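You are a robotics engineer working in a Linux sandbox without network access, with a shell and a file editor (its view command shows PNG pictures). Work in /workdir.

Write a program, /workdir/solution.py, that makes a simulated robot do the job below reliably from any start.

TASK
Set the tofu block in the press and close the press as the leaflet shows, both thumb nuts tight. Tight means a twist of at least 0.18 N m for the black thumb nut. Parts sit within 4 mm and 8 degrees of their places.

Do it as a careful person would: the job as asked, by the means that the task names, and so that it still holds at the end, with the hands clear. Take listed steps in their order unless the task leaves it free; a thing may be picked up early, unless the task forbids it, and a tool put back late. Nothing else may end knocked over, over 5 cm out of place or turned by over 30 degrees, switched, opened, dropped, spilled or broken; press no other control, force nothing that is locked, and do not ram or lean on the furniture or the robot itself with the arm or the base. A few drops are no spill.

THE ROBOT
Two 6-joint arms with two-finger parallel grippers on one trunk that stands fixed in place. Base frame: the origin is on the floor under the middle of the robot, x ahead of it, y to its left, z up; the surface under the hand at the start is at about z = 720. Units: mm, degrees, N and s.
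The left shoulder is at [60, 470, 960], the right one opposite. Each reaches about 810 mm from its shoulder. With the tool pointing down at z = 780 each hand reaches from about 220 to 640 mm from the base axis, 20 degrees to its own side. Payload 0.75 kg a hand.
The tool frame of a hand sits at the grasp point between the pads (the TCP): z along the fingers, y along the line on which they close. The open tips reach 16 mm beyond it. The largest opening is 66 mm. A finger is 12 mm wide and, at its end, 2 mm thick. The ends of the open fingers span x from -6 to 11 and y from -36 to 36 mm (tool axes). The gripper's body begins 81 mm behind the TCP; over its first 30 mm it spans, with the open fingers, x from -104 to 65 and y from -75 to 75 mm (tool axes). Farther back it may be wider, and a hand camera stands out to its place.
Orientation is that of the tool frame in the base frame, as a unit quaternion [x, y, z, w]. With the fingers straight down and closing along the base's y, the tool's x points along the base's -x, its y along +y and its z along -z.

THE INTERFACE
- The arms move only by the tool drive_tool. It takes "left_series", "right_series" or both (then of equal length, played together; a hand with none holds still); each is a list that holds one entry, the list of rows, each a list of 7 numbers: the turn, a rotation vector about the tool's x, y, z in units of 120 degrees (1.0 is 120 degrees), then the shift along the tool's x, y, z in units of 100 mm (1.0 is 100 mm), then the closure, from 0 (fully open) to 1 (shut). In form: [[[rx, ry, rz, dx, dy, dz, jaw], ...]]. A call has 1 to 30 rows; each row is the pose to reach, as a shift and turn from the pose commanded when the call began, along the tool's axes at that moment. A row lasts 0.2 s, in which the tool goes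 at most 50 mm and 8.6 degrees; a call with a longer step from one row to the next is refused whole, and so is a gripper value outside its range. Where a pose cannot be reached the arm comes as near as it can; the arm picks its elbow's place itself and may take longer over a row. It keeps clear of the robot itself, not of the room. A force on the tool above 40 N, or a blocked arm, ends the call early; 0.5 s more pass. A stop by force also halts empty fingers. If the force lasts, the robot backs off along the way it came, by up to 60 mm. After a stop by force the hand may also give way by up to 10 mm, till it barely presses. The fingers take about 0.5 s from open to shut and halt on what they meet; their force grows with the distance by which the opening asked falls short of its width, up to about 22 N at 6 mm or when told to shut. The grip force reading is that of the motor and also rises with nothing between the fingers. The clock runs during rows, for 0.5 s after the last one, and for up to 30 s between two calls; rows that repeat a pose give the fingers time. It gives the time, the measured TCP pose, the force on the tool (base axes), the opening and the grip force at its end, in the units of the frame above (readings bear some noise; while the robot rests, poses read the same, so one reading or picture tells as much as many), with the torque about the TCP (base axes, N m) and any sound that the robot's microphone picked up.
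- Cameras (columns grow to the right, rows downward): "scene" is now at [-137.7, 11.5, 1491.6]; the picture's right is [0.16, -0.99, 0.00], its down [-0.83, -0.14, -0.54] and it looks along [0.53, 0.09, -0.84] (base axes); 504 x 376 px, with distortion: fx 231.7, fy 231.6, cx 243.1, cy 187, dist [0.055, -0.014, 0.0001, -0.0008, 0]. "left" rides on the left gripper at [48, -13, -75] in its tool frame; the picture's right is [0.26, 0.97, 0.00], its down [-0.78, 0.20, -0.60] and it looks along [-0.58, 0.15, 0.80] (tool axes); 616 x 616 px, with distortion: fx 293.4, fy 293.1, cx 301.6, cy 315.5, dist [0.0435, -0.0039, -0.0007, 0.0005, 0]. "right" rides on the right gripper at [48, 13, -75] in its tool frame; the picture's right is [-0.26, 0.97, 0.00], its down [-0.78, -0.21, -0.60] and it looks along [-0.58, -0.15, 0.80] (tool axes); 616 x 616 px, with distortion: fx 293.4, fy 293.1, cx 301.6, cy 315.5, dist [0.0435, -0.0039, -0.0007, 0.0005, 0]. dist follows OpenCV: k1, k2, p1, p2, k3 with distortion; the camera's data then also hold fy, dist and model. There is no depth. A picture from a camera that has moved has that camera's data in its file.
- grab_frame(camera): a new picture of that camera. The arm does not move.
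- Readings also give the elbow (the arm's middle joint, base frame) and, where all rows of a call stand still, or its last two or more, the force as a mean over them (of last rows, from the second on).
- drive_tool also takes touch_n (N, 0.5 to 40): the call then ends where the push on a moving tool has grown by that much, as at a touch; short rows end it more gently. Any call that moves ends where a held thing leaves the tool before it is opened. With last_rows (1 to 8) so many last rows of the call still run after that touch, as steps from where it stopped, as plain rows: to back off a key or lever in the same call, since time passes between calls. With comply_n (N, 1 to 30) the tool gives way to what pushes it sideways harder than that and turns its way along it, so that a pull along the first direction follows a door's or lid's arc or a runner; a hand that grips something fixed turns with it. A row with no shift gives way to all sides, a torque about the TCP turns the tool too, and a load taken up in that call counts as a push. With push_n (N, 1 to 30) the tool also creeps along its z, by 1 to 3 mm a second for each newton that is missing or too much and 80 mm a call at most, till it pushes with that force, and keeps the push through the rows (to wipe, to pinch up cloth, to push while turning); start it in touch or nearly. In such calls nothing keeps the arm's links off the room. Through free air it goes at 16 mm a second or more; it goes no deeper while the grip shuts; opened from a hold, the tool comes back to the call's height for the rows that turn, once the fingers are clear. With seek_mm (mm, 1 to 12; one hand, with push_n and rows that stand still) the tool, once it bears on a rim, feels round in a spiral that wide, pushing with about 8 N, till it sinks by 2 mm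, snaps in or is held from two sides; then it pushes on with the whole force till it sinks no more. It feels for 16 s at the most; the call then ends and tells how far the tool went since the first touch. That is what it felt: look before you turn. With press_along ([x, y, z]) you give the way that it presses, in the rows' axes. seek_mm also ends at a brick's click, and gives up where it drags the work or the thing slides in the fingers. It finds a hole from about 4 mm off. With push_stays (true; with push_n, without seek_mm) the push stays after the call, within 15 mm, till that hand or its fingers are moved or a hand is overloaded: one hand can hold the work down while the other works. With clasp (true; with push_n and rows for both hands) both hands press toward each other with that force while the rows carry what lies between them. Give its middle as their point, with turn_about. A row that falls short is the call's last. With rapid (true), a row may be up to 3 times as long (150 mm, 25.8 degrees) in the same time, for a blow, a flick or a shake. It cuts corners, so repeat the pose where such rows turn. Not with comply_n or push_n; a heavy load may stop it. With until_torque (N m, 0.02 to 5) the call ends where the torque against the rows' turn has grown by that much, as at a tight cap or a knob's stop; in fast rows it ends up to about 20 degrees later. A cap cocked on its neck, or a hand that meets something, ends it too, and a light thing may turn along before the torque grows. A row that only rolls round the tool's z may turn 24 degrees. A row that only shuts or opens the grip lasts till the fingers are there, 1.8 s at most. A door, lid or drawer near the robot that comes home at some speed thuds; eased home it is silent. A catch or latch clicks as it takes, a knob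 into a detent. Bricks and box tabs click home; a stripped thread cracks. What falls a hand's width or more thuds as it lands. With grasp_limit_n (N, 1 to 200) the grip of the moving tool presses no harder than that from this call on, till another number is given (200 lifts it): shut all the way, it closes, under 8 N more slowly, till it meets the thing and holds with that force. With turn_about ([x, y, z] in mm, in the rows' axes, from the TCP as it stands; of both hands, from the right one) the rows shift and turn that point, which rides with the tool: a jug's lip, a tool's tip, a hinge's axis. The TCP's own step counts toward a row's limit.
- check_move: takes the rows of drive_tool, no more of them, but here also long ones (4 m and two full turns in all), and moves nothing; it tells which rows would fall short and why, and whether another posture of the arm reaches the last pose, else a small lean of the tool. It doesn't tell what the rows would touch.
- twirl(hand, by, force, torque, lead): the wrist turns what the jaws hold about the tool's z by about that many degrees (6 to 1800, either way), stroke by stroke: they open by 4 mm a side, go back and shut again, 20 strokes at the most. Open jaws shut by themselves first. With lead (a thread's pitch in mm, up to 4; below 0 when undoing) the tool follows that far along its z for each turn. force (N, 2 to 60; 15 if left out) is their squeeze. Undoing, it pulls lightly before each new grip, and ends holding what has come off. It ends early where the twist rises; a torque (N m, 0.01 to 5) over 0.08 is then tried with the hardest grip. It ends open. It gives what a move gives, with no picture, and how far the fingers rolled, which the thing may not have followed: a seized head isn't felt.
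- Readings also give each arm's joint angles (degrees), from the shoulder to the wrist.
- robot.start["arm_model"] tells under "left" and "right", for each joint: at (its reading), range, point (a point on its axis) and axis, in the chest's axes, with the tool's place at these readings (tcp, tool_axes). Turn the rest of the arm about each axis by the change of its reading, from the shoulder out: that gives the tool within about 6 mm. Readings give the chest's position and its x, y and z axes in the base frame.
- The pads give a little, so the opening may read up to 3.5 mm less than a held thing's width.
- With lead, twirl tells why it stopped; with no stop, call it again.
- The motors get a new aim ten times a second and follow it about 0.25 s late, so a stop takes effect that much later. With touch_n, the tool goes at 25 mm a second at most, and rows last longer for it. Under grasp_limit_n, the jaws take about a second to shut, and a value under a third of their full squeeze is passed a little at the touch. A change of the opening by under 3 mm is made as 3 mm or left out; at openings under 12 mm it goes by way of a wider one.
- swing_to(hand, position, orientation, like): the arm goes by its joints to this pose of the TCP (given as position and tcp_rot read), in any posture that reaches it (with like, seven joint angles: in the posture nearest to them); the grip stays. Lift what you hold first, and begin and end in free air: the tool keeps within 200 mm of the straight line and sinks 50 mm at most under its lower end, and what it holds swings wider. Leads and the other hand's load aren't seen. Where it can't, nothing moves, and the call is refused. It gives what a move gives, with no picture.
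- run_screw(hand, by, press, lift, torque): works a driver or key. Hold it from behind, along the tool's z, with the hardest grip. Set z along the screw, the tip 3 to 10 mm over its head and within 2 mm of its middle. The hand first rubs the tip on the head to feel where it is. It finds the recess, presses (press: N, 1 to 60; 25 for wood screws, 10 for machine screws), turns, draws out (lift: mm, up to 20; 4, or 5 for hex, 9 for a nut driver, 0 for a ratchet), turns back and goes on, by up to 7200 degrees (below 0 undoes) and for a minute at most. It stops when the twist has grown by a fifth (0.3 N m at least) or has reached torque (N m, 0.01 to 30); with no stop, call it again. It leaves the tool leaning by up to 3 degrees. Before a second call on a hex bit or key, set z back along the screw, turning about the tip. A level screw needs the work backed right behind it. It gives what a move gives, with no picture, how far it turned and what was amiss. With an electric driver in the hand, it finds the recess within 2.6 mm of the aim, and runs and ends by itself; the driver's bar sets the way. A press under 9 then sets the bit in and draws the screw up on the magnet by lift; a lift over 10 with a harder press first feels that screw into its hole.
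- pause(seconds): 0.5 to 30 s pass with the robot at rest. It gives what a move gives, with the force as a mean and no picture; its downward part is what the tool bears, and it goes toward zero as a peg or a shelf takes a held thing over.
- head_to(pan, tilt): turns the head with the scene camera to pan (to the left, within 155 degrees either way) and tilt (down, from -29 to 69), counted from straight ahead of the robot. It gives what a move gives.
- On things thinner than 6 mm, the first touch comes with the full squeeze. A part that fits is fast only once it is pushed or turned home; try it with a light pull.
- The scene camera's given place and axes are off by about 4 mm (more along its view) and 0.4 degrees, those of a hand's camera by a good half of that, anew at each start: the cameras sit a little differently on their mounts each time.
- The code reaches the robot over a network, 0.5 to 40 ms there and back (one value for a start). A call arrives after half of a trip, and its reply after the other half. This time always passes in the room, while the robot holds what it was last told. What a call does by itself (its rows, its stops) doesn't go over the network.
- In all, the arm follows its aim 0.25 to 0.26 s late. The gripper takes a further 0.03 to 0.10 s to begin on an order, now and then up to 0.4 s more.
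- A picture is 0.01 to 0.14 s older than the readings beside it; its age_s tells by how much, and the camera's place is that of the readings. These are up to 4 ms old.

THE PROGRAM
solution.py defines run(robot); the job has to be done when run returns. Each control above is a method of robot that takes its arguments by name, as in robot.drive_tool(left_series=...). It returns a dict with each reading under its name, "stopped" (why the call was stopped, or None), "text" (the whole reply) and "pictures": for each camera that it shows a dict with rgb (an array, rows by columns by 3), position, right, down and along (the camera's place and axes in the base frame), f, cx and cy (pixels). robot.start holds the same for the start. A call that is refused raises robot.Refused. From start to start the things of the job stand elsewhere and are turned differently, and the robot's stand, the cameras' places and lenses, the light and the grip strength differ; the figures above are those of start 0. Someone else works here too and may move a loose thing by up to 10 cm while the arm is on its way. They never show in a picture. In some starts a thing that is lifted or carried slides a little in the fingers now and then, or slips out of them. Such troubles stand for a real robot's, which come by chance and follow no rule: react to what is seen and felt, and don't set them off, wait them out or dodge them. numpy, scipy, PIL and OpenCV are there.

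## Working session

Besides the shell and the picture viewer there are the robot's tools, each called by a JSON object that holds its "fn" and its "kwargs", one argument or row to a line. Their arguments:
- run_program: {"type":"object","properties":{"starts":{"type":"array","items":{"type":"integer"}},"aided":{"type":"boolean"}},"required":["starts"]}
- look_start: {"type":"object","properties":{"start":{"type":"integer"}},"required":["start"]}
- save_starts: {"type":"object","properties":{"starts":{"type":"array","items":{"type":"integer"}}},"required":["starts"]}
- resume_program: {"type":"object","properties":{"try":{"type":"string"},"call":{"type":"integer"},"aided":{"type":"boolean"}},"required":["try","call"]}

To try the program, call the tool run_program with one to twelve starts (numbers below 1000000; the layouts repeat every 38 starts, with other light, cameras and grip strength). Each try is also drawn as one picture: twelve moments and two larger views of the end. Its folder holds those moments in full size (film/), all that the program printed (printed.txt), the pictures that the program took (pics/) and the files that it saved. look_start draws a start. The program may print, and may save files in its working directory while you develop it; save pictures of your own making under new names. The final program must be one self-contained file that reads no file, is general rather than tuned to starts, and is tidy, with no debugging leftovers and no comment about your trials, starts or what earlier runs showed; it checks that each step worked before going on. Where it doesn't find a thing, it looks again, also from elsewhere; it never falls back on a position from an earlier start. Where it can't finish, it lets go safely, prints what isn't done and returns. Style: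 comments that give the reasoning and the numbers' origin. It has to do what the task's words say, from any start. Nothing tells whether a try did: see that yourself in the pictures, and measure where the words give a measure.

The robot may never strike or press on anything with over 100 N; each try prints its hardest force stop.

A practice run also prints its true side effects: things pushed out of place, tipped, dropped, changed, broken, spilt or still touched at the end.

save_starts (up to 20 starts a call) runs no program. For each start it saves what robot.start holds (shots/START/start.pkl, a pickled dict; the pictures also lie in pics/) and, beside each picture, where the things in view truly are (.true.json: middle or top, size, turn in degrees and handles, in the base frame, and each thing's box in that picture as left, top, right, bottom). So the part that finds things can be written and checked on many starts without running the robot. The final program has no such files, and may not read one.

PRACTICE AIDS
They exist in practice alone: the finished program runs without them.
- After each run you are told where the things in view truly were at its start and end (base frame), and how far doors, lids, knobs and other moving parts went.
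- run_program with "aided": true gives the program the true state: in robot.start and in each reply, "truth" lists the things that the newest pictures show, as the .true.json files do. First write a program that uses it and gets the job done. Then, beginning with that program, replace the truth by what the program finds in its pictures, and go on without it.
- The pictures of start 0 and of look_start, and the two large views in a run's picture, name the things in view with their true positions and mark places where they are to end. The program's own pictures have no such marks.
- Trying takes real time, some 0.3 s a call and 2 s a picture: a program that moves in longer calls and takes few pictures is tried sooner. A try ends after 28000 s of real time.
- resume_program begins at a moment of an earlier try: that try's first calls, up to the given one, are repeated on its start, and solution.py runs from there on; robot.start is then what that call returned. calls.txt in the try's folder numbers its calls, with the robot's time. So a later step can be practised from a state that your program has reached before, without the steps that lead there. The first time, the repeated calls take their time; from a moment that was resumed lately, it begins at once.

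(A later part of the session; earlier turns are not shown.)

View /workdir/v/a.png

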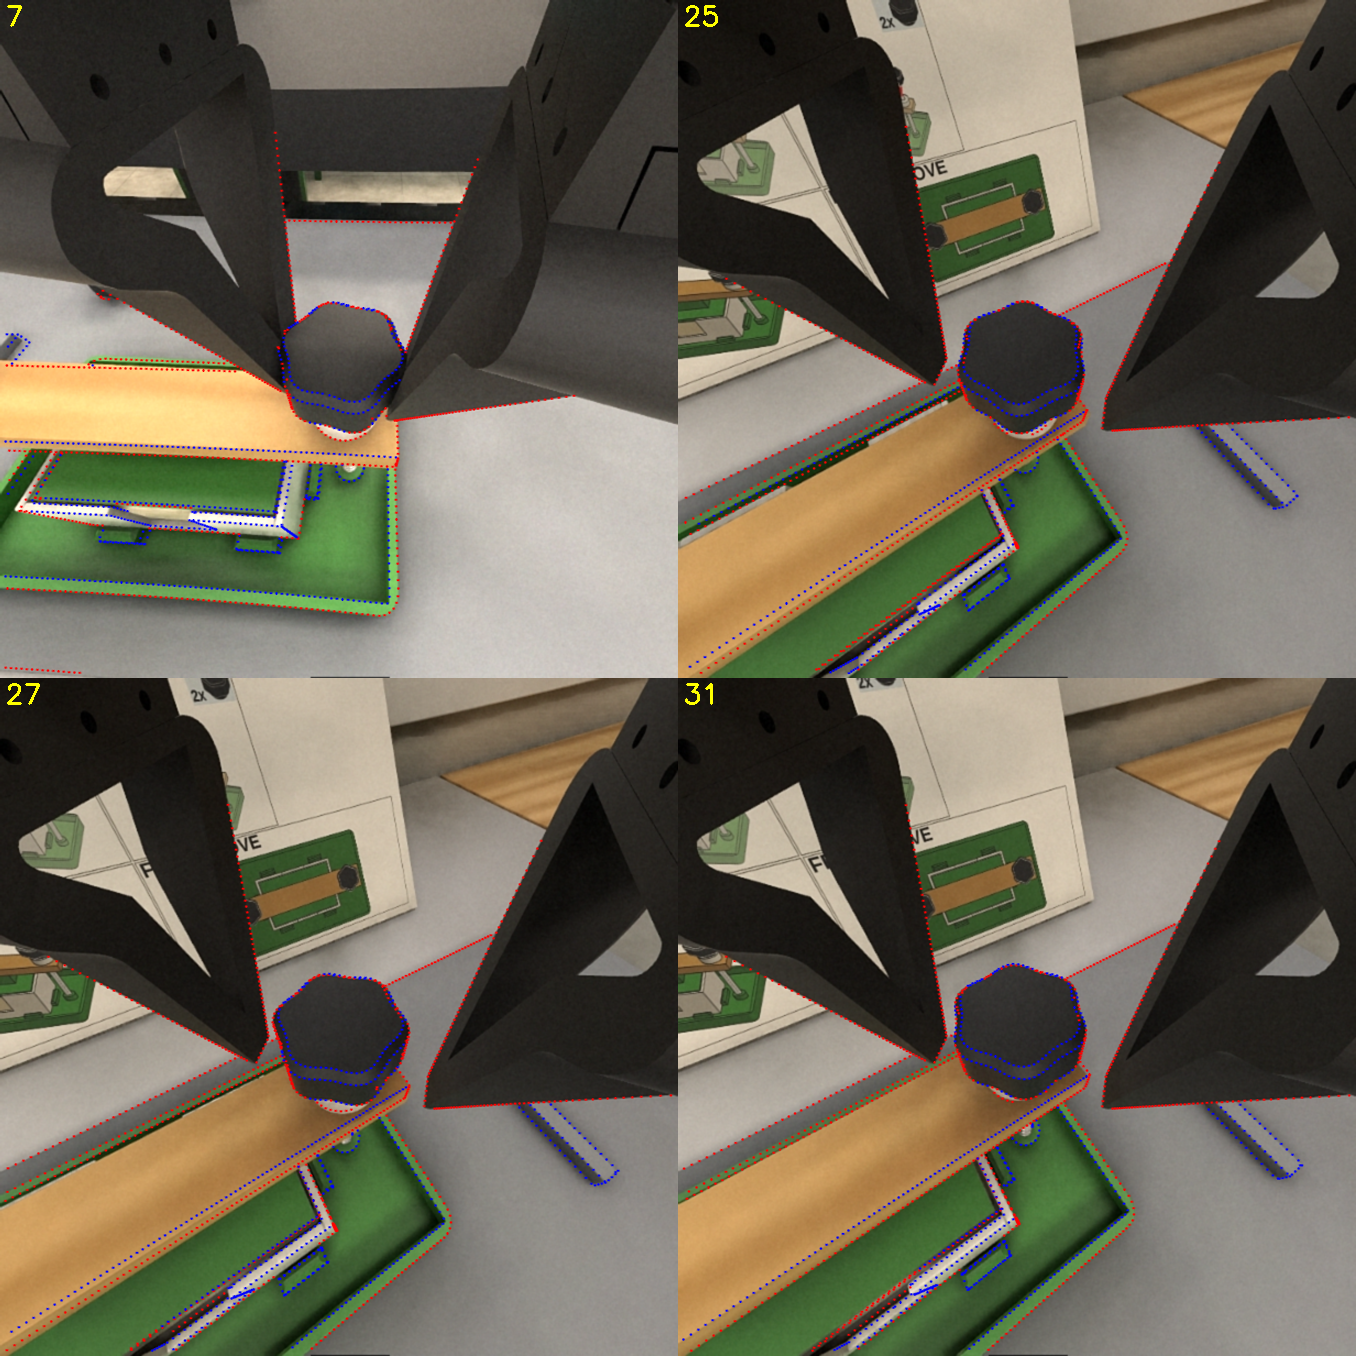

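```bash
cd /workdir && ls && wc -l src/*.py && cat mk.sh && cat src/a_geo.py src/b_arm.py
```

```text
ba.py
ba006.pkl
cams006.pkl
ck.py
dev.py
devlog.py
exp1.py
exp2.py
exp3.py
exp4.py
exp5.py
exp6.py
exp7.py
exp8.py
exp9.py
fcal.py
fing.pkl
ftri.py
fz.py
geo.pkl
geo.py
lay.py
lib0.py
mk.sh
ml.py
mont.py
pics
plot.py
replay.py
runs
shots
show.py
solution.py
src
start0
t1.py
t10.py
t11.py
t12.py
t13.py
t14.py
t2.py
t3.py
t4.py
t5.py
t6.py
t7.py
t8.py
t9.py
v
vis0.py
zoom.py
   81 src/a_geo.py
  158 src/b_arm.py
  248 src/c_shapes.py
  163 src/d_see.py
  313 src/e_world.py
  173 src/f_plan.py
  201 src/g_move.py
 1337 total
#!/bin/bash
# mk.sh [extra files]: build solution.py
cat src/*.py "$@" > solution.py && python3 -c "compile(open('solution.py').read(),'s','exec')"
from collections import namedtuple
from functools import cache, cached_property

import cv2
import numpy as np
from scipy.spatial import ConvexHull
from scipy.spatial.transform import Rotation


# ---------------------------------------------------------------- rigid poses (4 x 4, mm)

def turn(axis, degrees):
    """Rotation matrix about 'x', 'y' or 'z'."""
    c, s = np.cos(np.radians(degrees)), np.sin(np.radians(degrees))
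    return np.array({'x': ((1, 0, 0), (0, c, -s), (0, s, c)), 'y': ((c, 0, s), (0, 1, 0), (-s, 0, c)),
                     'z': ((c, -s, 0), (s, c, 0), (0, 0, 1))}[axis])


def unit(v):
    v = np.asarray(v, float)
    return v / np.maximum(np.linalg.norm(v, axis=-1, keepdims=True), 1e-12)


def pose(p=(0, 0, 0), R=None):
    T = np.eye(4)
    T[:3, 3] = p
    if R is not None:
        T[:3, :3] = R
    return T


def flat(x, y, z, yaw):
    """Pose of a thing that stands level."""
    return pose((x, y, z), turn('z', yaw))


def inv(T):
    return pose(-T[:3, :3].T @ T[:3, 3], T[:3, :3].T)


def apply(T, points):
    return np.asarray(points, float) @ T[:3, :3].T + T[:3, 3]


def rotvec(R):
    return Rotation.from_matrix(R[:3, :3]).as_rotvec(degrees=True)


def from_six(v):
    """Pose from a shift (mm) and a rotation vector (degrees)."""
    return pose(v[:3], cv2.Rodrigues(np.radians(v[3:]))[0])


def to_six(T):
    return np.r_[T[:3, 3], rotvec(T)]


def yaw_of(T):
    return np.degrees(np.arctan2(T[1, 0], T[0, 0]))


def tilt_of(T):
    return np.degrees(np.arccos(np.clip(T[2, 2], -1, 1)))


def wrap(degrees, period=360.0):
    return (degrees + period / 2) % period - period / 2


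def slopes(f, x, h=0.01):
    """Jacobian of f at x."""
    y = f(x)
    return np.array([f(x + h * e) - y for e in np.eye(len(x))]).T / h


def grid(*axes):
    return np.stack(np.meshgrid(*axes, indexing='ij'), -1).reshape(-1, len(axes))


def span(half, step):
    return np.arange(-int(half / step), int(half / step) + 1) * float(step)


# ---------------------------------------------------------------- the arms

# Link lengths as robot.start["arm_model"] gives them.
SHOULDER = {'left': np.array([60.0, 470, 960]), 'right': np.array([60.0, -470, 960])}
UPPER_ARM, FOREARM, HAND = np.array([59.55, 0, 300]), 300.0, 199.8
DOWN = np.diag([-1.0, 1, -1])


def forward(side, q):
    """Tool pose for the joints waist, shoulder, elbow, forearm roll, wrist pitch, wrist roll."""
    upper = turn('z', q[0]) @ turn('y', q[1])
    fore = upper @ turn('y', q[2])
    R = fore @ turn('z', q[3]) @ turn('y', q[4]) @ turn('z', q[5])
    return pose(SHOULDER[side] + upper @ UPPER_ARM + fore[:, 2] * FOREARM + R[:, 2] * HAND, R)


def stretch(side, T):
    """Distance from the shoulder to the wrist; the straight arm has 605.8."""
    return np.linalg.norm(T[:3, 3] - T[:3, 2] * HAND - SHOULDER[side])


def backward(side, T, roll=0.0):
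    """Joints for a tool pose, elbow up, with the wrist roll nearest to the given one."""
    w = T[:3, 3] - T[:3, 2] * HAND - SHOULDER[side]
    a, b = np.linalg.norm(UPPER_ARM), FOREARM
    crook = np.degrees(np.arctan2(UPPER_ARM[0], UPPER_ARM[2]))
    bend = np.arccos(np.clip((w @ w - a * a - b * b) / (2 * a * b), -1, 0.995))
    waist = np.degrees(np.arctan2(w[1], w[0]))
    shoulder = np.degrees(np.arctan2(np.hypot(w[0], w[1]), w[2])
                          - np.arctan2(b * np.sin(bend), a + b * np.cos(bend))) - crook
    elbow = np.degrees(bend) + crook
    M = (turn('z', waist) @ turn('y', shoulder + elbow)).T @ T[:3, :3]
    return np.array([waist, shoulder, elbow, np.degrees(np.arctan2(M[1, 2], M[0, 2])), tilt_of(M),
                     roll + wrap(np.degrees(np.arctan2(M[2, 1], -M[2, 0])) - roll)])


def within_reach(side, T, reach):
    """The pose, leaning outward about the TCP as far as it must to keep the wrist that near."""
    for _ in range(60):
        if stretch(side, T) <= reach:
            break
        axis = unit(np.cross(T[:3, 2], T[:3, 3] - SHOULDER[side]))
        T = pose(T[:3, 3], from_six(np.r_[0, 0, 0, axis * (0.1 + (stretch(side, T) - reach) / 4)])[:3, :3] @ T[:3, :3])
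    return T


def downward(p, yaw, lean=(0, 0)):
    """Tool pose with the fingers down. At yaw 0 they close along y and the camera looks along x;
    lean is the way (x, y, in degrees) in which the fingers then tip."""
    return pose(p, from_six([0, 0, 0, lean[1], -lean[0], 0])[:3, :3] @ turn('z', yaw) @ DOWN)


class Setback(Exception):
    """A step has gone wrong in a way that another try may mend."""


class Arm:
    """One arm, as its motors know it.

    Each joint is a soft spring with dry friction: it trails its command by one amount while it
    rises and by another while it falls. The commands lead by these amounts, joint by joint, so
    that the tool goes straight also where joints reverse.
    """

    def __init__(self, robot, side):
        self.robot, self.side = robot, side
        self.take(robot.start)
        self.aim = self.q.copy()
        self.jaw = 0.0
        # Reading minus command of a falling (row 0) and a rising (row 1) joint; refined on the way.
        self.trail = np.array([[0.2, 2.4, 0.9, 0.15, 0.35, 0.22], [-0.2, 0.2, -0.1, -0.15, -0.35, -0.22]])
        self.way = np.zeros(6)

    def take(self, reply):
        """Keep a reply. Joint angles and pose are both rounded, so the two are merged."""
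        self.reply = reply
        self.opening = reply[self.side + '_opening']
        T = pose(reply[self.side + '_position'], Rotation.from_quat(reply[self.side + '_tcp_rot']).as_matrix())
        mirror = -1 if self.side == 'left' else 1
        read = np.array(reply[self.side + '_joint angles'])[[0, 1, 3, 4, 5, 6]] * [mirror, 1, 1, mirror, 1, mirror]

        def misfit(q):
            return np.r_[to_six(inv(T) @ forward(self.side, q)) / ([0.1] * 3 + [0.06] * 3), (q - read) / 0.05]

        self.q = read - np.linalg.lstsq(slopes(misfit, read), misfit(read), rcond=None)[0]

    def swing(self, q):
        """Go there by the joints. This also makes the command known again."""
        T = forward(self.side, q)
        mirror = -1 if self.side == 'left' else 1
        self.take(self.robot.swing_to(
            hand=self.side, position=T[:3, 3].tolist(), orientation=Rotation.from_matrix(T[:3, :3]).as_quat().tolist(),
            like=[float(a) for a in (mirror * q[0], q[1], 0, q[2], mirror * q[3], q[4], mirror * q[5])]))
        self.aim = np.array(q, float)

    def drive(self, rows, **options):
        self.take(self.robot.drive_tool(**{self.side + '_series': [rows]}, **options))
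        if self.reply['stopped']:                           # the robot then commands the pose where it stands
            self.aim = self.q.copy()
            raise Setback('the %s arm was stopped: %s' % (self.side, self.reply['stopped']))

    def send(self, aims, **options):
        """Play joint commands as rows, with further rows between those that lie too far apart."""
        path, last = [], self.aim
        for q in aims:
            step = to_six(inv(forward(self.side, last)) @ forward(self.side, q))
            n = int(max(np.linalg.norm(step[:3]) / 46, np.linalg.norm(step[3:]) / 8)) + 1
            path += [last + (q - last) * (k + 1) / n for k in range(n)]
            last = q
        for first in range(0, len(path), 20):
            part, origin = path[first:first + 20], inv(forward(self.side, self.aim))
            steps = [to_six(origin @ forward(self.side, q)) for q in part]
            rows = [[*(s[3:] / 120).tolist(), *(s[:3] / 100).tolist(), self.jaw] for s in steps]
            self.drive(rows, **options)
            self.aim = part[-1].copy()

    def follow(self, path, learn=0.3, **options):
        """Bring the joint readings along a path."""
        at, aim, aims, run = self.q.copy(), self.aim.copy(), [], np.zeros(6)
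        for q in path:
            moves = np.abs(q - at) > 0.03
            way = np.where(moves, np.sign(q - at), self.way)
            run = np.where(way == self.way, run, 0) + moves * np.abs(q - at)
            aim = np.where(moves, q - np.where(way > 0, self.trail[1], self.trail[0]), aim)
            at, self.way = np.where(moves, q, at), way
            aims.append(aim)
        self.send(aims + [aim], **options)
        if learn:
            for j in np.flatnonzero(run > learn):
                k = int(self.way[j] > 0)
                self.trail[k, j] += 0.6 * np.clip(self.q[j] - self.aim[j] - self.trail[k, j], -0.7, 0.7)

    def line(self, start, q, step):
        """Path between two sets of joints on which the TCP goes straight."""
        a, b = forward(self.side, start), forward(self.side, q)
        n = int(max(np.linalg.norm(b[:3, 3] - a[:3, 3]) / step, np.abs(q - start).max() / 7)) + 1
        path = []
        for f in np.arange(1, n) / n:
            between = start + f * (q - start)
            T = pose(a[:3, 3] + f * (b[:3, 3] - a[:3, 3]), forward(self.side, between)[:3, :3])
            path.append(backward(self.side, within_reach(self.side, T, 602), between[5]))
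        return path + [q]

    def roll(self, degrees, step=22.0, **options):
        """Turn the last joint alone; above 0, that is clockwise from behind the hand."""
        turns = np.linspace(0, degrees, 2 + int(abs(degrees) / step))[1:]
        self.drive([[0, 0, float(a) / 120, 0, 0, 0, self.jaw] for a in turns], **options)
        self.aim[5] += degrees
        self.way[5] = np.sign(degrees)

    def grip(self, opening, force=200, slowly=False):
        """Bring the fingers to that opening (mm), pressing with at most that force."""
        ramp = np.linspace(self.opening, opening, 2 + slowly * int(abs(self.opening - opening) / 3.5))[1:]
        rows = [[0] * 6 + [float(np.clip(1 - width / 66, 0, 1))] for width in [*ramp, opening]]
        self.jaw = rows[-1][-1]
        self.drive(rows, grasp_limit_n=force)
```

```bash
cd /workdir && cat src/c_shapes.py src/d_see.py
```

```text
# ---------------------------------------------------------------- what the things look like

# Each frame has its origin in the middle of the thing's underside, x along its length.
# The sizes were measured in pictures of the hand cameras.
POST_X, POST_TOP, FLOOR = 76.0, 107.0, 6.0
FOOT = 0.6                                                  # where a lower edge shows, in its own shadow

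# Colour by which a thing differs from the grey around it (weights of red, green, blue).
GREEN, WOOD, CREAM = (-0.5, 1, -0.5), (0.7, 0, -0.7), (0.6, 0.5, -0.8)
LIGHT, DARK = (0.33, 0.33, 0.33), (-0.33, -0.33, -0.33)


def rectangle(half_x, half_y, x=0, y=0):
    return np.array([[1, 1], [-1, 1], [-1, -1], [1, -1]]) * [half_x, half_y] + np.array([x, y], float)


def circle(radius, x=0, y=0, n=24):
    a = np.arange(n) * 2 * np.pi / n
    return np.c_[x + radius * np.cos(a), y + radius * np.sin(a)]


def rounded(half_x, half_y, radius):
    arc = np.r_[circle(radius, n=16), [[radius, 0]]]
    return np.concatenate([corner + arc[4 * k:4 * k + 5]
                           for k, corner in enumerate(rectangle(half_x - radius, half_y - radius))])


def level(outline, z):
    return np.c_[outline, np.full(len(outline), float(z))]


class Shape:
    """Sharp edges, round rods (whose outline depends on the view) and the convex solids that hide them."""

    def __init__(self, tone, toned_below=np.inf):
        self.tone, self.toned_below = np.array(tone, float), toned_below
        self.lines, self.rods, self.solids = [], [], []
        self.planes, self.firsts = np.zeros((0, 4)), []

    def path(self, points):
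        points = np.array(points, float)
        self.lines += zip(points[:-1], points[1:])

    def loop(self, outline, z):
        self.path(level(np.r_[outline, outline[:1]], z))

    def rod(self, a, b, radius):
        self.rods.append((np.array(a, float), np.array(b, float), radius))

    def hull(self, points):
        self.solids.append(np.array(points, float))
        self.firsts.append(len(self.planes))
        self.planes = np.r_[self.planes, np.unique(ConvexHull(points).equations.round(5), axis=0)]
        corners = np.concatenate(self.solids)
        self.low, self.high = corners.min(0), corners.max(0)

    def prism(self, outline, z0, z1):
        self.hull(np.r_[level(outline, z0), level(outline, z1)])

    def box(self, outline, z0, z1, uprights=True):
        self.loop(outline, z0)
        self.loop(outline, z1)
        if uprights:
            self.lines += zip(level(outline, z0), level(outline, z1))
        self.prism(outline, z0, z1)

    def edges(self, eye):
        """Start and end of each edge, with the rods' outlines as seen from the eye."""
        outlines = []
        for a, b, radius in self.rods:
            axis = unit(b - a)
            toward = eye - a - axis * ((eye - a) @ axis)
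            near = min(radius / np.linalg.norm(toward), 1.0)
            aside = np.cross(axis, unit(toward)) * np.sqrt(1 - near * near)
            outlines += [np.array([a, b]) + radius * (near * unit(toward) + k * aside) for k in (1, -1)]
        return np.array(self.lines + outlines)

    def cast(self, T, rays):
        """How far rays from the origin go till they hit the shape at the pose T."""
        eye, rays = inv(T)[:3, 3], rays @ T[:3, :3]
        middle = (self.low + self.high) / 2 - eye
        near = middle @ middle - np.maximum(rays @ middle, 0) ** 2 < np.sum((self.high - self.low) ** 2) / 4
        distance = np.full(len(rays), np.inf)
        if near.any():
            rate = rays[near] @ self.planes[:, :3].T + 1e-12
            t = -(self.planes[:, :3] @ eye + self.planes[:, 3]) / rate
            enter = np.maximum.reduceat(np.where(rate < 0, t, 0), self.firsts, axis=1)
            leave = np.minimum.reduceat(np.where(rate > 0, t, np.inf), self.firsts, axis=1)
            distance[near] = np.where(enter < leave, enter, np.inf).min(1)
        return distance

    def distance(self, points):
        """About how far the nearest of some points is from the solids (below 0: inside)."""
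        points = points[np.all((points > self.low - 30) & (points < self.high + 30), axis=1)]
        return np.maximum.reduceat(points @ self.planes[:, :3].T + self.planes[:, 3], self.firsts, axis=1).min(initial=30)

    @cached_property
    def cloud(self):
        """Points about 4 mm apart along the solids' edges and across their faces."""
        points = []
        for solid in self.solids:
            for triangle in solid[ConvexHull(solid).simplices]:
                points += [np.linspace(a, b, 2 + int(np.linalg.norm(b - a) / 4)) for a, b in zip(triangle, triangle[[1, 2, 0]])]
        points = np.concatenate(points)
        return points[np.unique((points / 3).round(), axis=0, return_index=True)[1]]


def gap(a, T, b, U):
    """Room between the shape a at the pose T and the shape b at U, up to 30 mm."""
    if np.linalg.norm(T[:3, 3] - U[:3, 3]) > 30 + sum(np.linalg.norm(np.maximum(-s.low, s.high)) for s in (a, b)):
        return 30
    return min(a.distance(apply(inv(T) @ U, b.cloud)), b.distance(apply(inv(U) @ T, a.cloud)))


def rests_shape():
    """The two rests of the cross bar, in the frame of the board on which they are fixed."""
    s = Shape(DARK)
    for x in (180, 270):
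        s.box(rectangle(5, 30, x, 30), 9, 19)
    return s


def board_shape():
    s = rests_shape()
    s.box(rounded(340, 165, 16), 1.4, 9, uprights=False)
    return s


def base_shape():
    s = Shape(GREEN, toned_below=20)                        # the posts above that are steel
    outline, rim = rounded(100, 58, 8), 18.6
    s.loop(outline, 1)
    s.loop(outline, rim)
    s.loop(rounded(96.1, 54.1, 1.5), rim)
    s.prism(outline, 0, FLOOR)
    for k in (1, -1):
        s.prism(outline[k * outline[:, 0] > 95], 0, rim)
        s.prism(outline[k * outline[:, 1] > 53], 0, rim)
        x = k * POST_X
        s.rod((x, 0, 14), (x, 0, 105), 4)
        s.loop(circle(3, x, n=12), 106)
        s.hull(np.r_[level(circle(3.9, x, n=12), 0), level(circle(3.9, x, n=12), 105), level(circle(3, x, n=12), 106)])
        s.loop(circle(7.7, x), 14)
        s.prism(circle(7.7, x, n=12), 0, 14)
        for rib in (rectangle(2.85, 16, k * 57), rectangle(10, 2.85, k * 34, 37), rectangle(10, 2.85, k * 34, -37)):
            s.box(rib, 6.5, 12.3)
    return s


def basket_shape():
    s = Shape(LIGHT)
    wall, slot, sill, top = 2.85, 16.1, 14, 46
    s.loop(rectangle(53, 33), FOOT)
    s.lines += zip(level(rectangle(53, 33), FOOT), level(rectangle(53, 33), top))
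    s.prism(rectangle(53, 33), FOOT, 3)
    for k in (1, -1):
        s.prism(rectangle(wall / 2, 33, k * (53 - wall / 2)), FOOT, top)
        s.prism(rectangle(53, wall / 2, 0, k * (33 - wall / 2)), FOOT, sill)
        for j in (1, -1):
            s.prism(rectangle((53 - slot) / 2, wall / 2, k * (53 + slot) / 2, j * (33 - wall / 2)), FOOT, top)
        for x, y in ((53, 33), (53 - wall, 33 - wall)):
            half = [(0, y, sill), (k * slot, y, sill), (k * slot, y, top), (k * x, y, top)]
            s.path(half + [(a, -b, c) for a, b, c in half[::-1]])
    return s


def tofu_shape(width=56):
    s = Shape(CREAM)
    r = 2.4
    corners = rectangle(48 - r, width / 2 - r)
    for a, b in zip(corners, np.roll(corners, -1, 0)):
        s.rod((*a, r), (*b, r), r)
        s.rod((*a, 36 - r), (*b, 36 - r), r)
        s.rod((*a, r), (*a, 36 - r), r)
    ways = grid(*[(-1, 0, 1)] * 3)
    s.hull((np.r_[level(corners, r), level(corners, 36 - r)][:, None] + r * unit(ways)).reshape(-1, 3))
    return s


def plate_shape():
    s = Shape(GREEN)
    s.box(rectangle(49.1, 29.1), 1, 6)
    s.box(rectangle(29.7, 7.7), 6, 27.3)
    return s


def bar_shape():
    s = Shape(WOOD)
    s.box(rectangle(94, 15), FOOT, 12)
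    for k in (1, -1):
        s.loop(circle(5, k * POST_X), 12)
    return s


def collar_shape():
    s = Shape(LIGHT)
    s.box(circle(12.08, n=32), FOOT, 10, uprights=False)
    s.loop(circle(4.5), 10)
    s.rod((0, 0, FOOT), (0, 0, 10), 12.08)
    return s


def nut_shape():
    """A knob with six lobes on a round boss; its x points at a dale between two lobes."""
    s = Shape(DARK)
    ring = circle(1, n=48)
    radius = 17 - 0.95 * np.cos(np.arange(48) * np.pi / 4)[:, None]
    s.loop(ring * radius, 8)
    s.loop(ring * radius, 20.7)
    s.loop(ring * (radius - 1.9), 23.2)
    s.loop(circle(11.7), FOOT)
    s.rod((0, 0, FOOT), (0, 0, 8), 11.7)
    for x, y in circle(13, n=12)[1::2]:
        s.rod((x, y, 8), (x, y, 20.7), 5)
        s.prism(circle(4.9, x, y, 12), 8, 20.7)
    s.hull(np.r_[level(circle(15.9), 8), level(circle(15.9), 20.7), level(circle(14), 23.2)])
    s.prism(circle(11.6), FOOT, 8)
    return s


def fingers_shape(opening):
    """Both fingers in the tool's frame: a thin wedge each, with a knuckle behind it."""
    s = Shape(DARK)
    tip, toe, heel = (8.07, 2.36, 15.75), (8.07, 0, 15.75), (-1.7, 0, 15.75)
    ridge, back = (18.28, 24.16, -35), (-23.76, 6.08, -45.2)
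    wedge = [tip, toe, heel, ridge, (18.3, 5.5, -35), (-29, 7.4, -59), (-29, 27, -59), (18, 7.4, -59), (18, 27, -59)]
    knuckle = [(x, y, z) for y in (7, 27.5) for x, z in
               ((18.5, -37), (25.2, -44.5), (27.3, -50), (26.5, -55), (19, -61), (18, -81), (-22, -81), (-22, -59))]
    for side in (1, -1):
        def placed(points):
            return (np.array(points, float) + [0, opening / 2, 0]) * [1, side, 1]

        s.path(placed([ridge, tip]))
        s.path(placed([toe, heel, back]))
        s.hull(placed(wedge))
        s.hull(placed(knuckle))
    return s


@cache
def hand_shape(opening):
    """The fingers with the gripper's body, as the robot's description bounds it."""
    s = fingers_shape(opening)
    s.prism(rectangle(84.5, 75, -19.5), -111, -81)
    s.prism(rectangle(22, 36, 48), -100, -62)               # the camera, on either hand
    return s


# ---------------------------------------------------------------- fitting a shape to a picture

class Picture:
    """A picture, with the poses (in the camera's frame) of all that may hide something in it."""

    def __init__(self, data):
        self.image = cv2.GaussianBlur(data['rgb'].astype(np.float32), (0, 0), 0.6)
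        self.image *= 125 / np.percentile(self.image[::4, ::4], 60)
        self.log = np.log(self.image + 12)
        some = self.log[::4, ::4].reshape(-1, 3)
        balanced = self.log - np.median(some - some.mean(1, keepdims=True), axis=0)
        self.hue = np.maximum(balanced.max(2) - balanced.min(2) - 0.12, 0)
        self.focal, self.centre = np.array([data['f'], data['fy']]), np.array([data['cx'], data['cy']])
        self.dist = data['dist']
        self.size = np.array(self.image.shape[1::-1])
        self.blocks, self.rises = [], {}

    def project(self, points):
        depth = np.maximum(points[..., 2], 1.0)
        x, y = np.clip(points[..., 0] / depth, -2, 2), np.clip(points[..., 1] / depth, -2, 2)
        k1, k2, p1, p2 = self.dist[:4]
        r2 = x * x + y * y
        gain = 1 + k1 * r2 + k2 * r2 * r2
        return self.centre + self.focal * np.stack([x * gain + 2 * p1 * x * y + p2 * (r2 + 2 * x * x),
                                                    y * gain + p1 * (r2 + 2 * y * y) + 2 * p2 * x * y], -1)

    def inside(self, pixels, margin=4):
        return np.all((pixels > margin) & (pixels < self.size - 1 - margin), axis=-1)

    def hidden(self, rays):
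        """How far the rays go till something else is in their way."""
        return np.min([np.full(len(rays), np.inf)] + [shape.cast(T, rays) for shape, T in self.blocks], axis=0)

    def samples(self, shape, T, gap=4):
        """Points on the edges that can be seen, about gap pixels apart: in the shape's frame, as
        pixels, with the edge's normal in the picture, and with the side (1, -1) on which the thing
        lies where the edge is part of its outline (else 0)."""
        edges = shape.edges(inv(T)[:3, 3])
        ends = apply(T, edges)
        length = np.linalg.norm(edges[:, 1] - edges[:, 0], axis=1) * self.focal[0] / np.maximum(ends[:, :, 2].mean(1), 60)
        total = np.cumsum(length)
        along = np.arange(gap / 2, total[-1], gap)
        which = np.searchsorted(total, along)
        way = edges[which, 1] - edges[which, 0]
        own = edges[which, 1] - way * ((total[which] - along) / length[which])[:, None]
        points = apply(T, own)
        keep = (points[:, 2] > 15) & self.inside(self.project(points))
        own, points, which, way = own[keep], points[keep], which[keep], unit(way[keep]) @ T[:3, :3].T
        pixels = self.project(points)
        normals = unit(self.project(points + 0.1 * way) - pixels)[:, ::-1] * [-1, 1]
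        aside = unit(np.cross(points, way))
        aside *= np.sign(np.sum((self.project(points + 0.1 * aside) - pixels) * normals, axis=1))[:, None]

        # A ray just to each side of the edge tells what lies there.
        distance = np.linalg.norm(points, axis=1)
        step = aside * np.maximum(0.35, distance / 400)[:, None]
        rays = unit(np.r_[points + step, points - step])
        wide = unit(np.r_[points + 4 * step, points - 4 * step])
        mine, others = shape.cast(T, rays).reshape(2, -1), self.hidden(wide).reshape(2, -1)
        beyond = mine.max(0) - distance
        keep = (others.min(0) > distance - 4) & (beyond > np.where(which < len(shape.lines), -0.8, 4))
        side = (np.isfinite(mine[0]).astype(int) - np.isfinite(mine[1])) * (own[:, 2] < shape.toned_below)
        return own[keep], pixels[keep], normals[keep], side[keep]

    def feature(self, tone):
        """How much of a thing's colour each pixel has, whatever the strength of the light."""
        colour = self.log @ np.array(tone, np.float32)
        return colour - self.hue if tone[0] == tone[1] == tone[2] else colour      # white and black have no hue

    def rates(self, T, own, normals):
        """How far edge points go along their normals in the picture as the shape shifts and turns."""
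        points = apply(T, own)
        rate = normals * self.focal / points[:, 2:]
        rate = np.c_[rate, -np.sum(rate * points[:, :2], axis=1) / points[:, 2]] @ T[:3, :3]
        return np.c_[rate, np.radians(np.cross(own, rate))]

    def rise(self, tone, blur):
        """Which way a thing's colour rises at each pixel; of length 1 where it does so steeply."""
        key = (*tone, round(blur, 1))
        if key not in self.rises:
            smooth = cv2.GaussianBlur(self.feature(tone), (0, 0), blur)
            rise = np.dstack([cv2.Sobel(smooth, -1, 1, 0), cv2.Sobel(smooth, -1, 0, 1)]) * blur / 3
            self.rises = {key: rise / (np.linalg.norm(rise, axis=2, keepdims=True) + 0.06)}
        return self.rises[key]

    def scan(self, shape, T, moves, blur, costs=0):
        """Of some small moves from the pose T, the one that lays the shape's outline best on a rise
        of its colour. Returns a score (1 at most) and the pose."""
        own, _, normals, side = self.samples(shape, T, 2 * blur)
        own, normals = own[side != 0], (normals * side[:, None])[side != 0]
        if len(own) < 5:
            return 0, None
        points = apply(T, own + moves[:, None, :3] + np.cross(np.radians(moves[:, None, 3:]), own))
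        found = cv2.remap(self.rise(shape.tone, blur), self.project(points).astype(np.float32), None, cv2.INTER_LINEAR)
        score = np.sum(found * normals, axis=(1, 2)) / (len(own) + 3) - costs
        return (score.max(), T @ from_six(moves[score.argmax()])) if score.max() > 0 else (0, None)

    def near(self, shape, T, spread):
        """Scan for a shape about the pose T, as far as the covariance of that pose allows: along
        the four ways in which its doubt shows most in the picture, from coarse to fine."""
        own, _, normals, side = self.samples(shape, T, 5)
        if np.count_nonzero(side) < 6:
            return None
        root = np.linalg.cholesky(spread)
        _, pixels, ways = np.linalg.svd(self.rates(T, own, normals)[side != 0] @ root, full_matrices=False)
        pixels, ways = pixels[:4] / np.sqrt(np.count_nonzero(side)), ways[:4] @ root.T
        halves, centre = 3 * pixels + 1, np.zeros(4)
        while True:
            step = max(1.0, halves[0] / 12, halves.prod() ** 0.25 / 4)
            sigmas = centre + grid(*[span(half, step) for half in halves]) / pixels
            _, best = self.scan(shape, T, sigmas @ ways, 1.3 * step, 0.01 * np.sum(sigmas ** 2, axis=1))
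            if best is None or step < 1.6:
                return best
            centre = np.linalg.lstsq(ways.T, to_six(inv(T) @ best), rcond=None)[0]
            halves = np.minimum(halves, 2 * step)

    def snap(self, shape, pixels, normals, side, reach):
        """Offset along each normal to the likeliest edge in the picture, and whether there is one."""
        steps = np.arange(-reach - 1, reach + 1.01, 0.5)
        profile = 0
        for k in (-1, 0, 1):
            grid = (pixels + k * normals[:, ::-1] * [1, -1])[:, None] + steps[:, None] * normals[:, None]
            profile = profile + cv2.remap(self.image, grid.astype(np.float32), None, cv2.INTER_LINEAR,
                                          borderMode=cv2.BORDER_REPLICATE) / 3
        change = profile[:, 2:] - profile[:, :-2]
        toned = (np.log(profile[:, 2:] + 12) - np.log(profile[:, :-2] + 12)) @ shape.tone * side[:, None]
        strength = np.linalg.norm(change, axis=2) + (100 * np.maximum(toned, 0) if shape.tone.min() < 0 < shape.tone.max() else 0)
        a, b, c = strength[:, :-2], strength[:, 1:-1], strength[:, 2:]
        right_way = (side[:, None] == 0) | (toned[:, 1:-1] > 0.008)
        offset = steps[2:-2] + 0.25 * (a - c) / np.minimum(a - 2 * b + c, -1e-6)
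        score = np.where((b >= a) & (b > c) & (b > 4.5) & right_way,
                         np.sqrt(b) * np.exp(-(np.clip(offset, -99, 99) / reach) ** 2), 0)
        best = np.arange(len(score)), score.argmax(1)
        return offset[best], score[best] > 0

    def fit(self, shape, expected, spread, start=None, reaches=(6, 4, 3, 2)):
        """Pose of a shape whose edges best match the picture, given where it is expected and the
        covariance of that. Also returns the information that the picture holds on the pose, and the
        share of the edges that matched. None if too little of it is in view."""
        T, stiffness = expected if start is None else start, np.linalg.inv(spread)
        for reach in reaches:
            own, pixels, normals, side = self.samples(shape, T, 3 if reach < 4 else 5)
            if np.count_nonzero(side) < 10:
                return None
            offset, found = self.snap(shape, pixels, normals, side, reach)
            if reach > 4:
                found &= side != 0
            goal = pixels + normals * (offset * found)[:, None]
            for _ in range(4):
                points = apply(T, own)
                miss = np.sum((self.project(points) - goal) * normals, axis=1)
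                rate = self.rates(T, own, normals)
                # Neighbours err alike, so many points count less than their number; the shapes
                # are true to about 0.2 mm, which matters close by.
                weight = found / (1 + (miss / (0.25 * reach)) ** 2) / (0.5 + (0.2 * self.focal[0] / points[:, 2]) ** 2)
                weight *= 150 / (150 + found.sum())
                information = rate.T @ (rate * weight[:, None])
                T = T @ from_six(-np.linalg.solve(information + stiffness, rate.T @ (weight * miss)
                                                  + stiffness @ to_six(inv(expected) @ T)))
        good = found & (np.abs(miss) < 0.7 + 0.2 * self.focal[0] / points[:, 2])
        return T, information, 0.75 * good[side != 0].mean() + 0.25 * good.mean()
```

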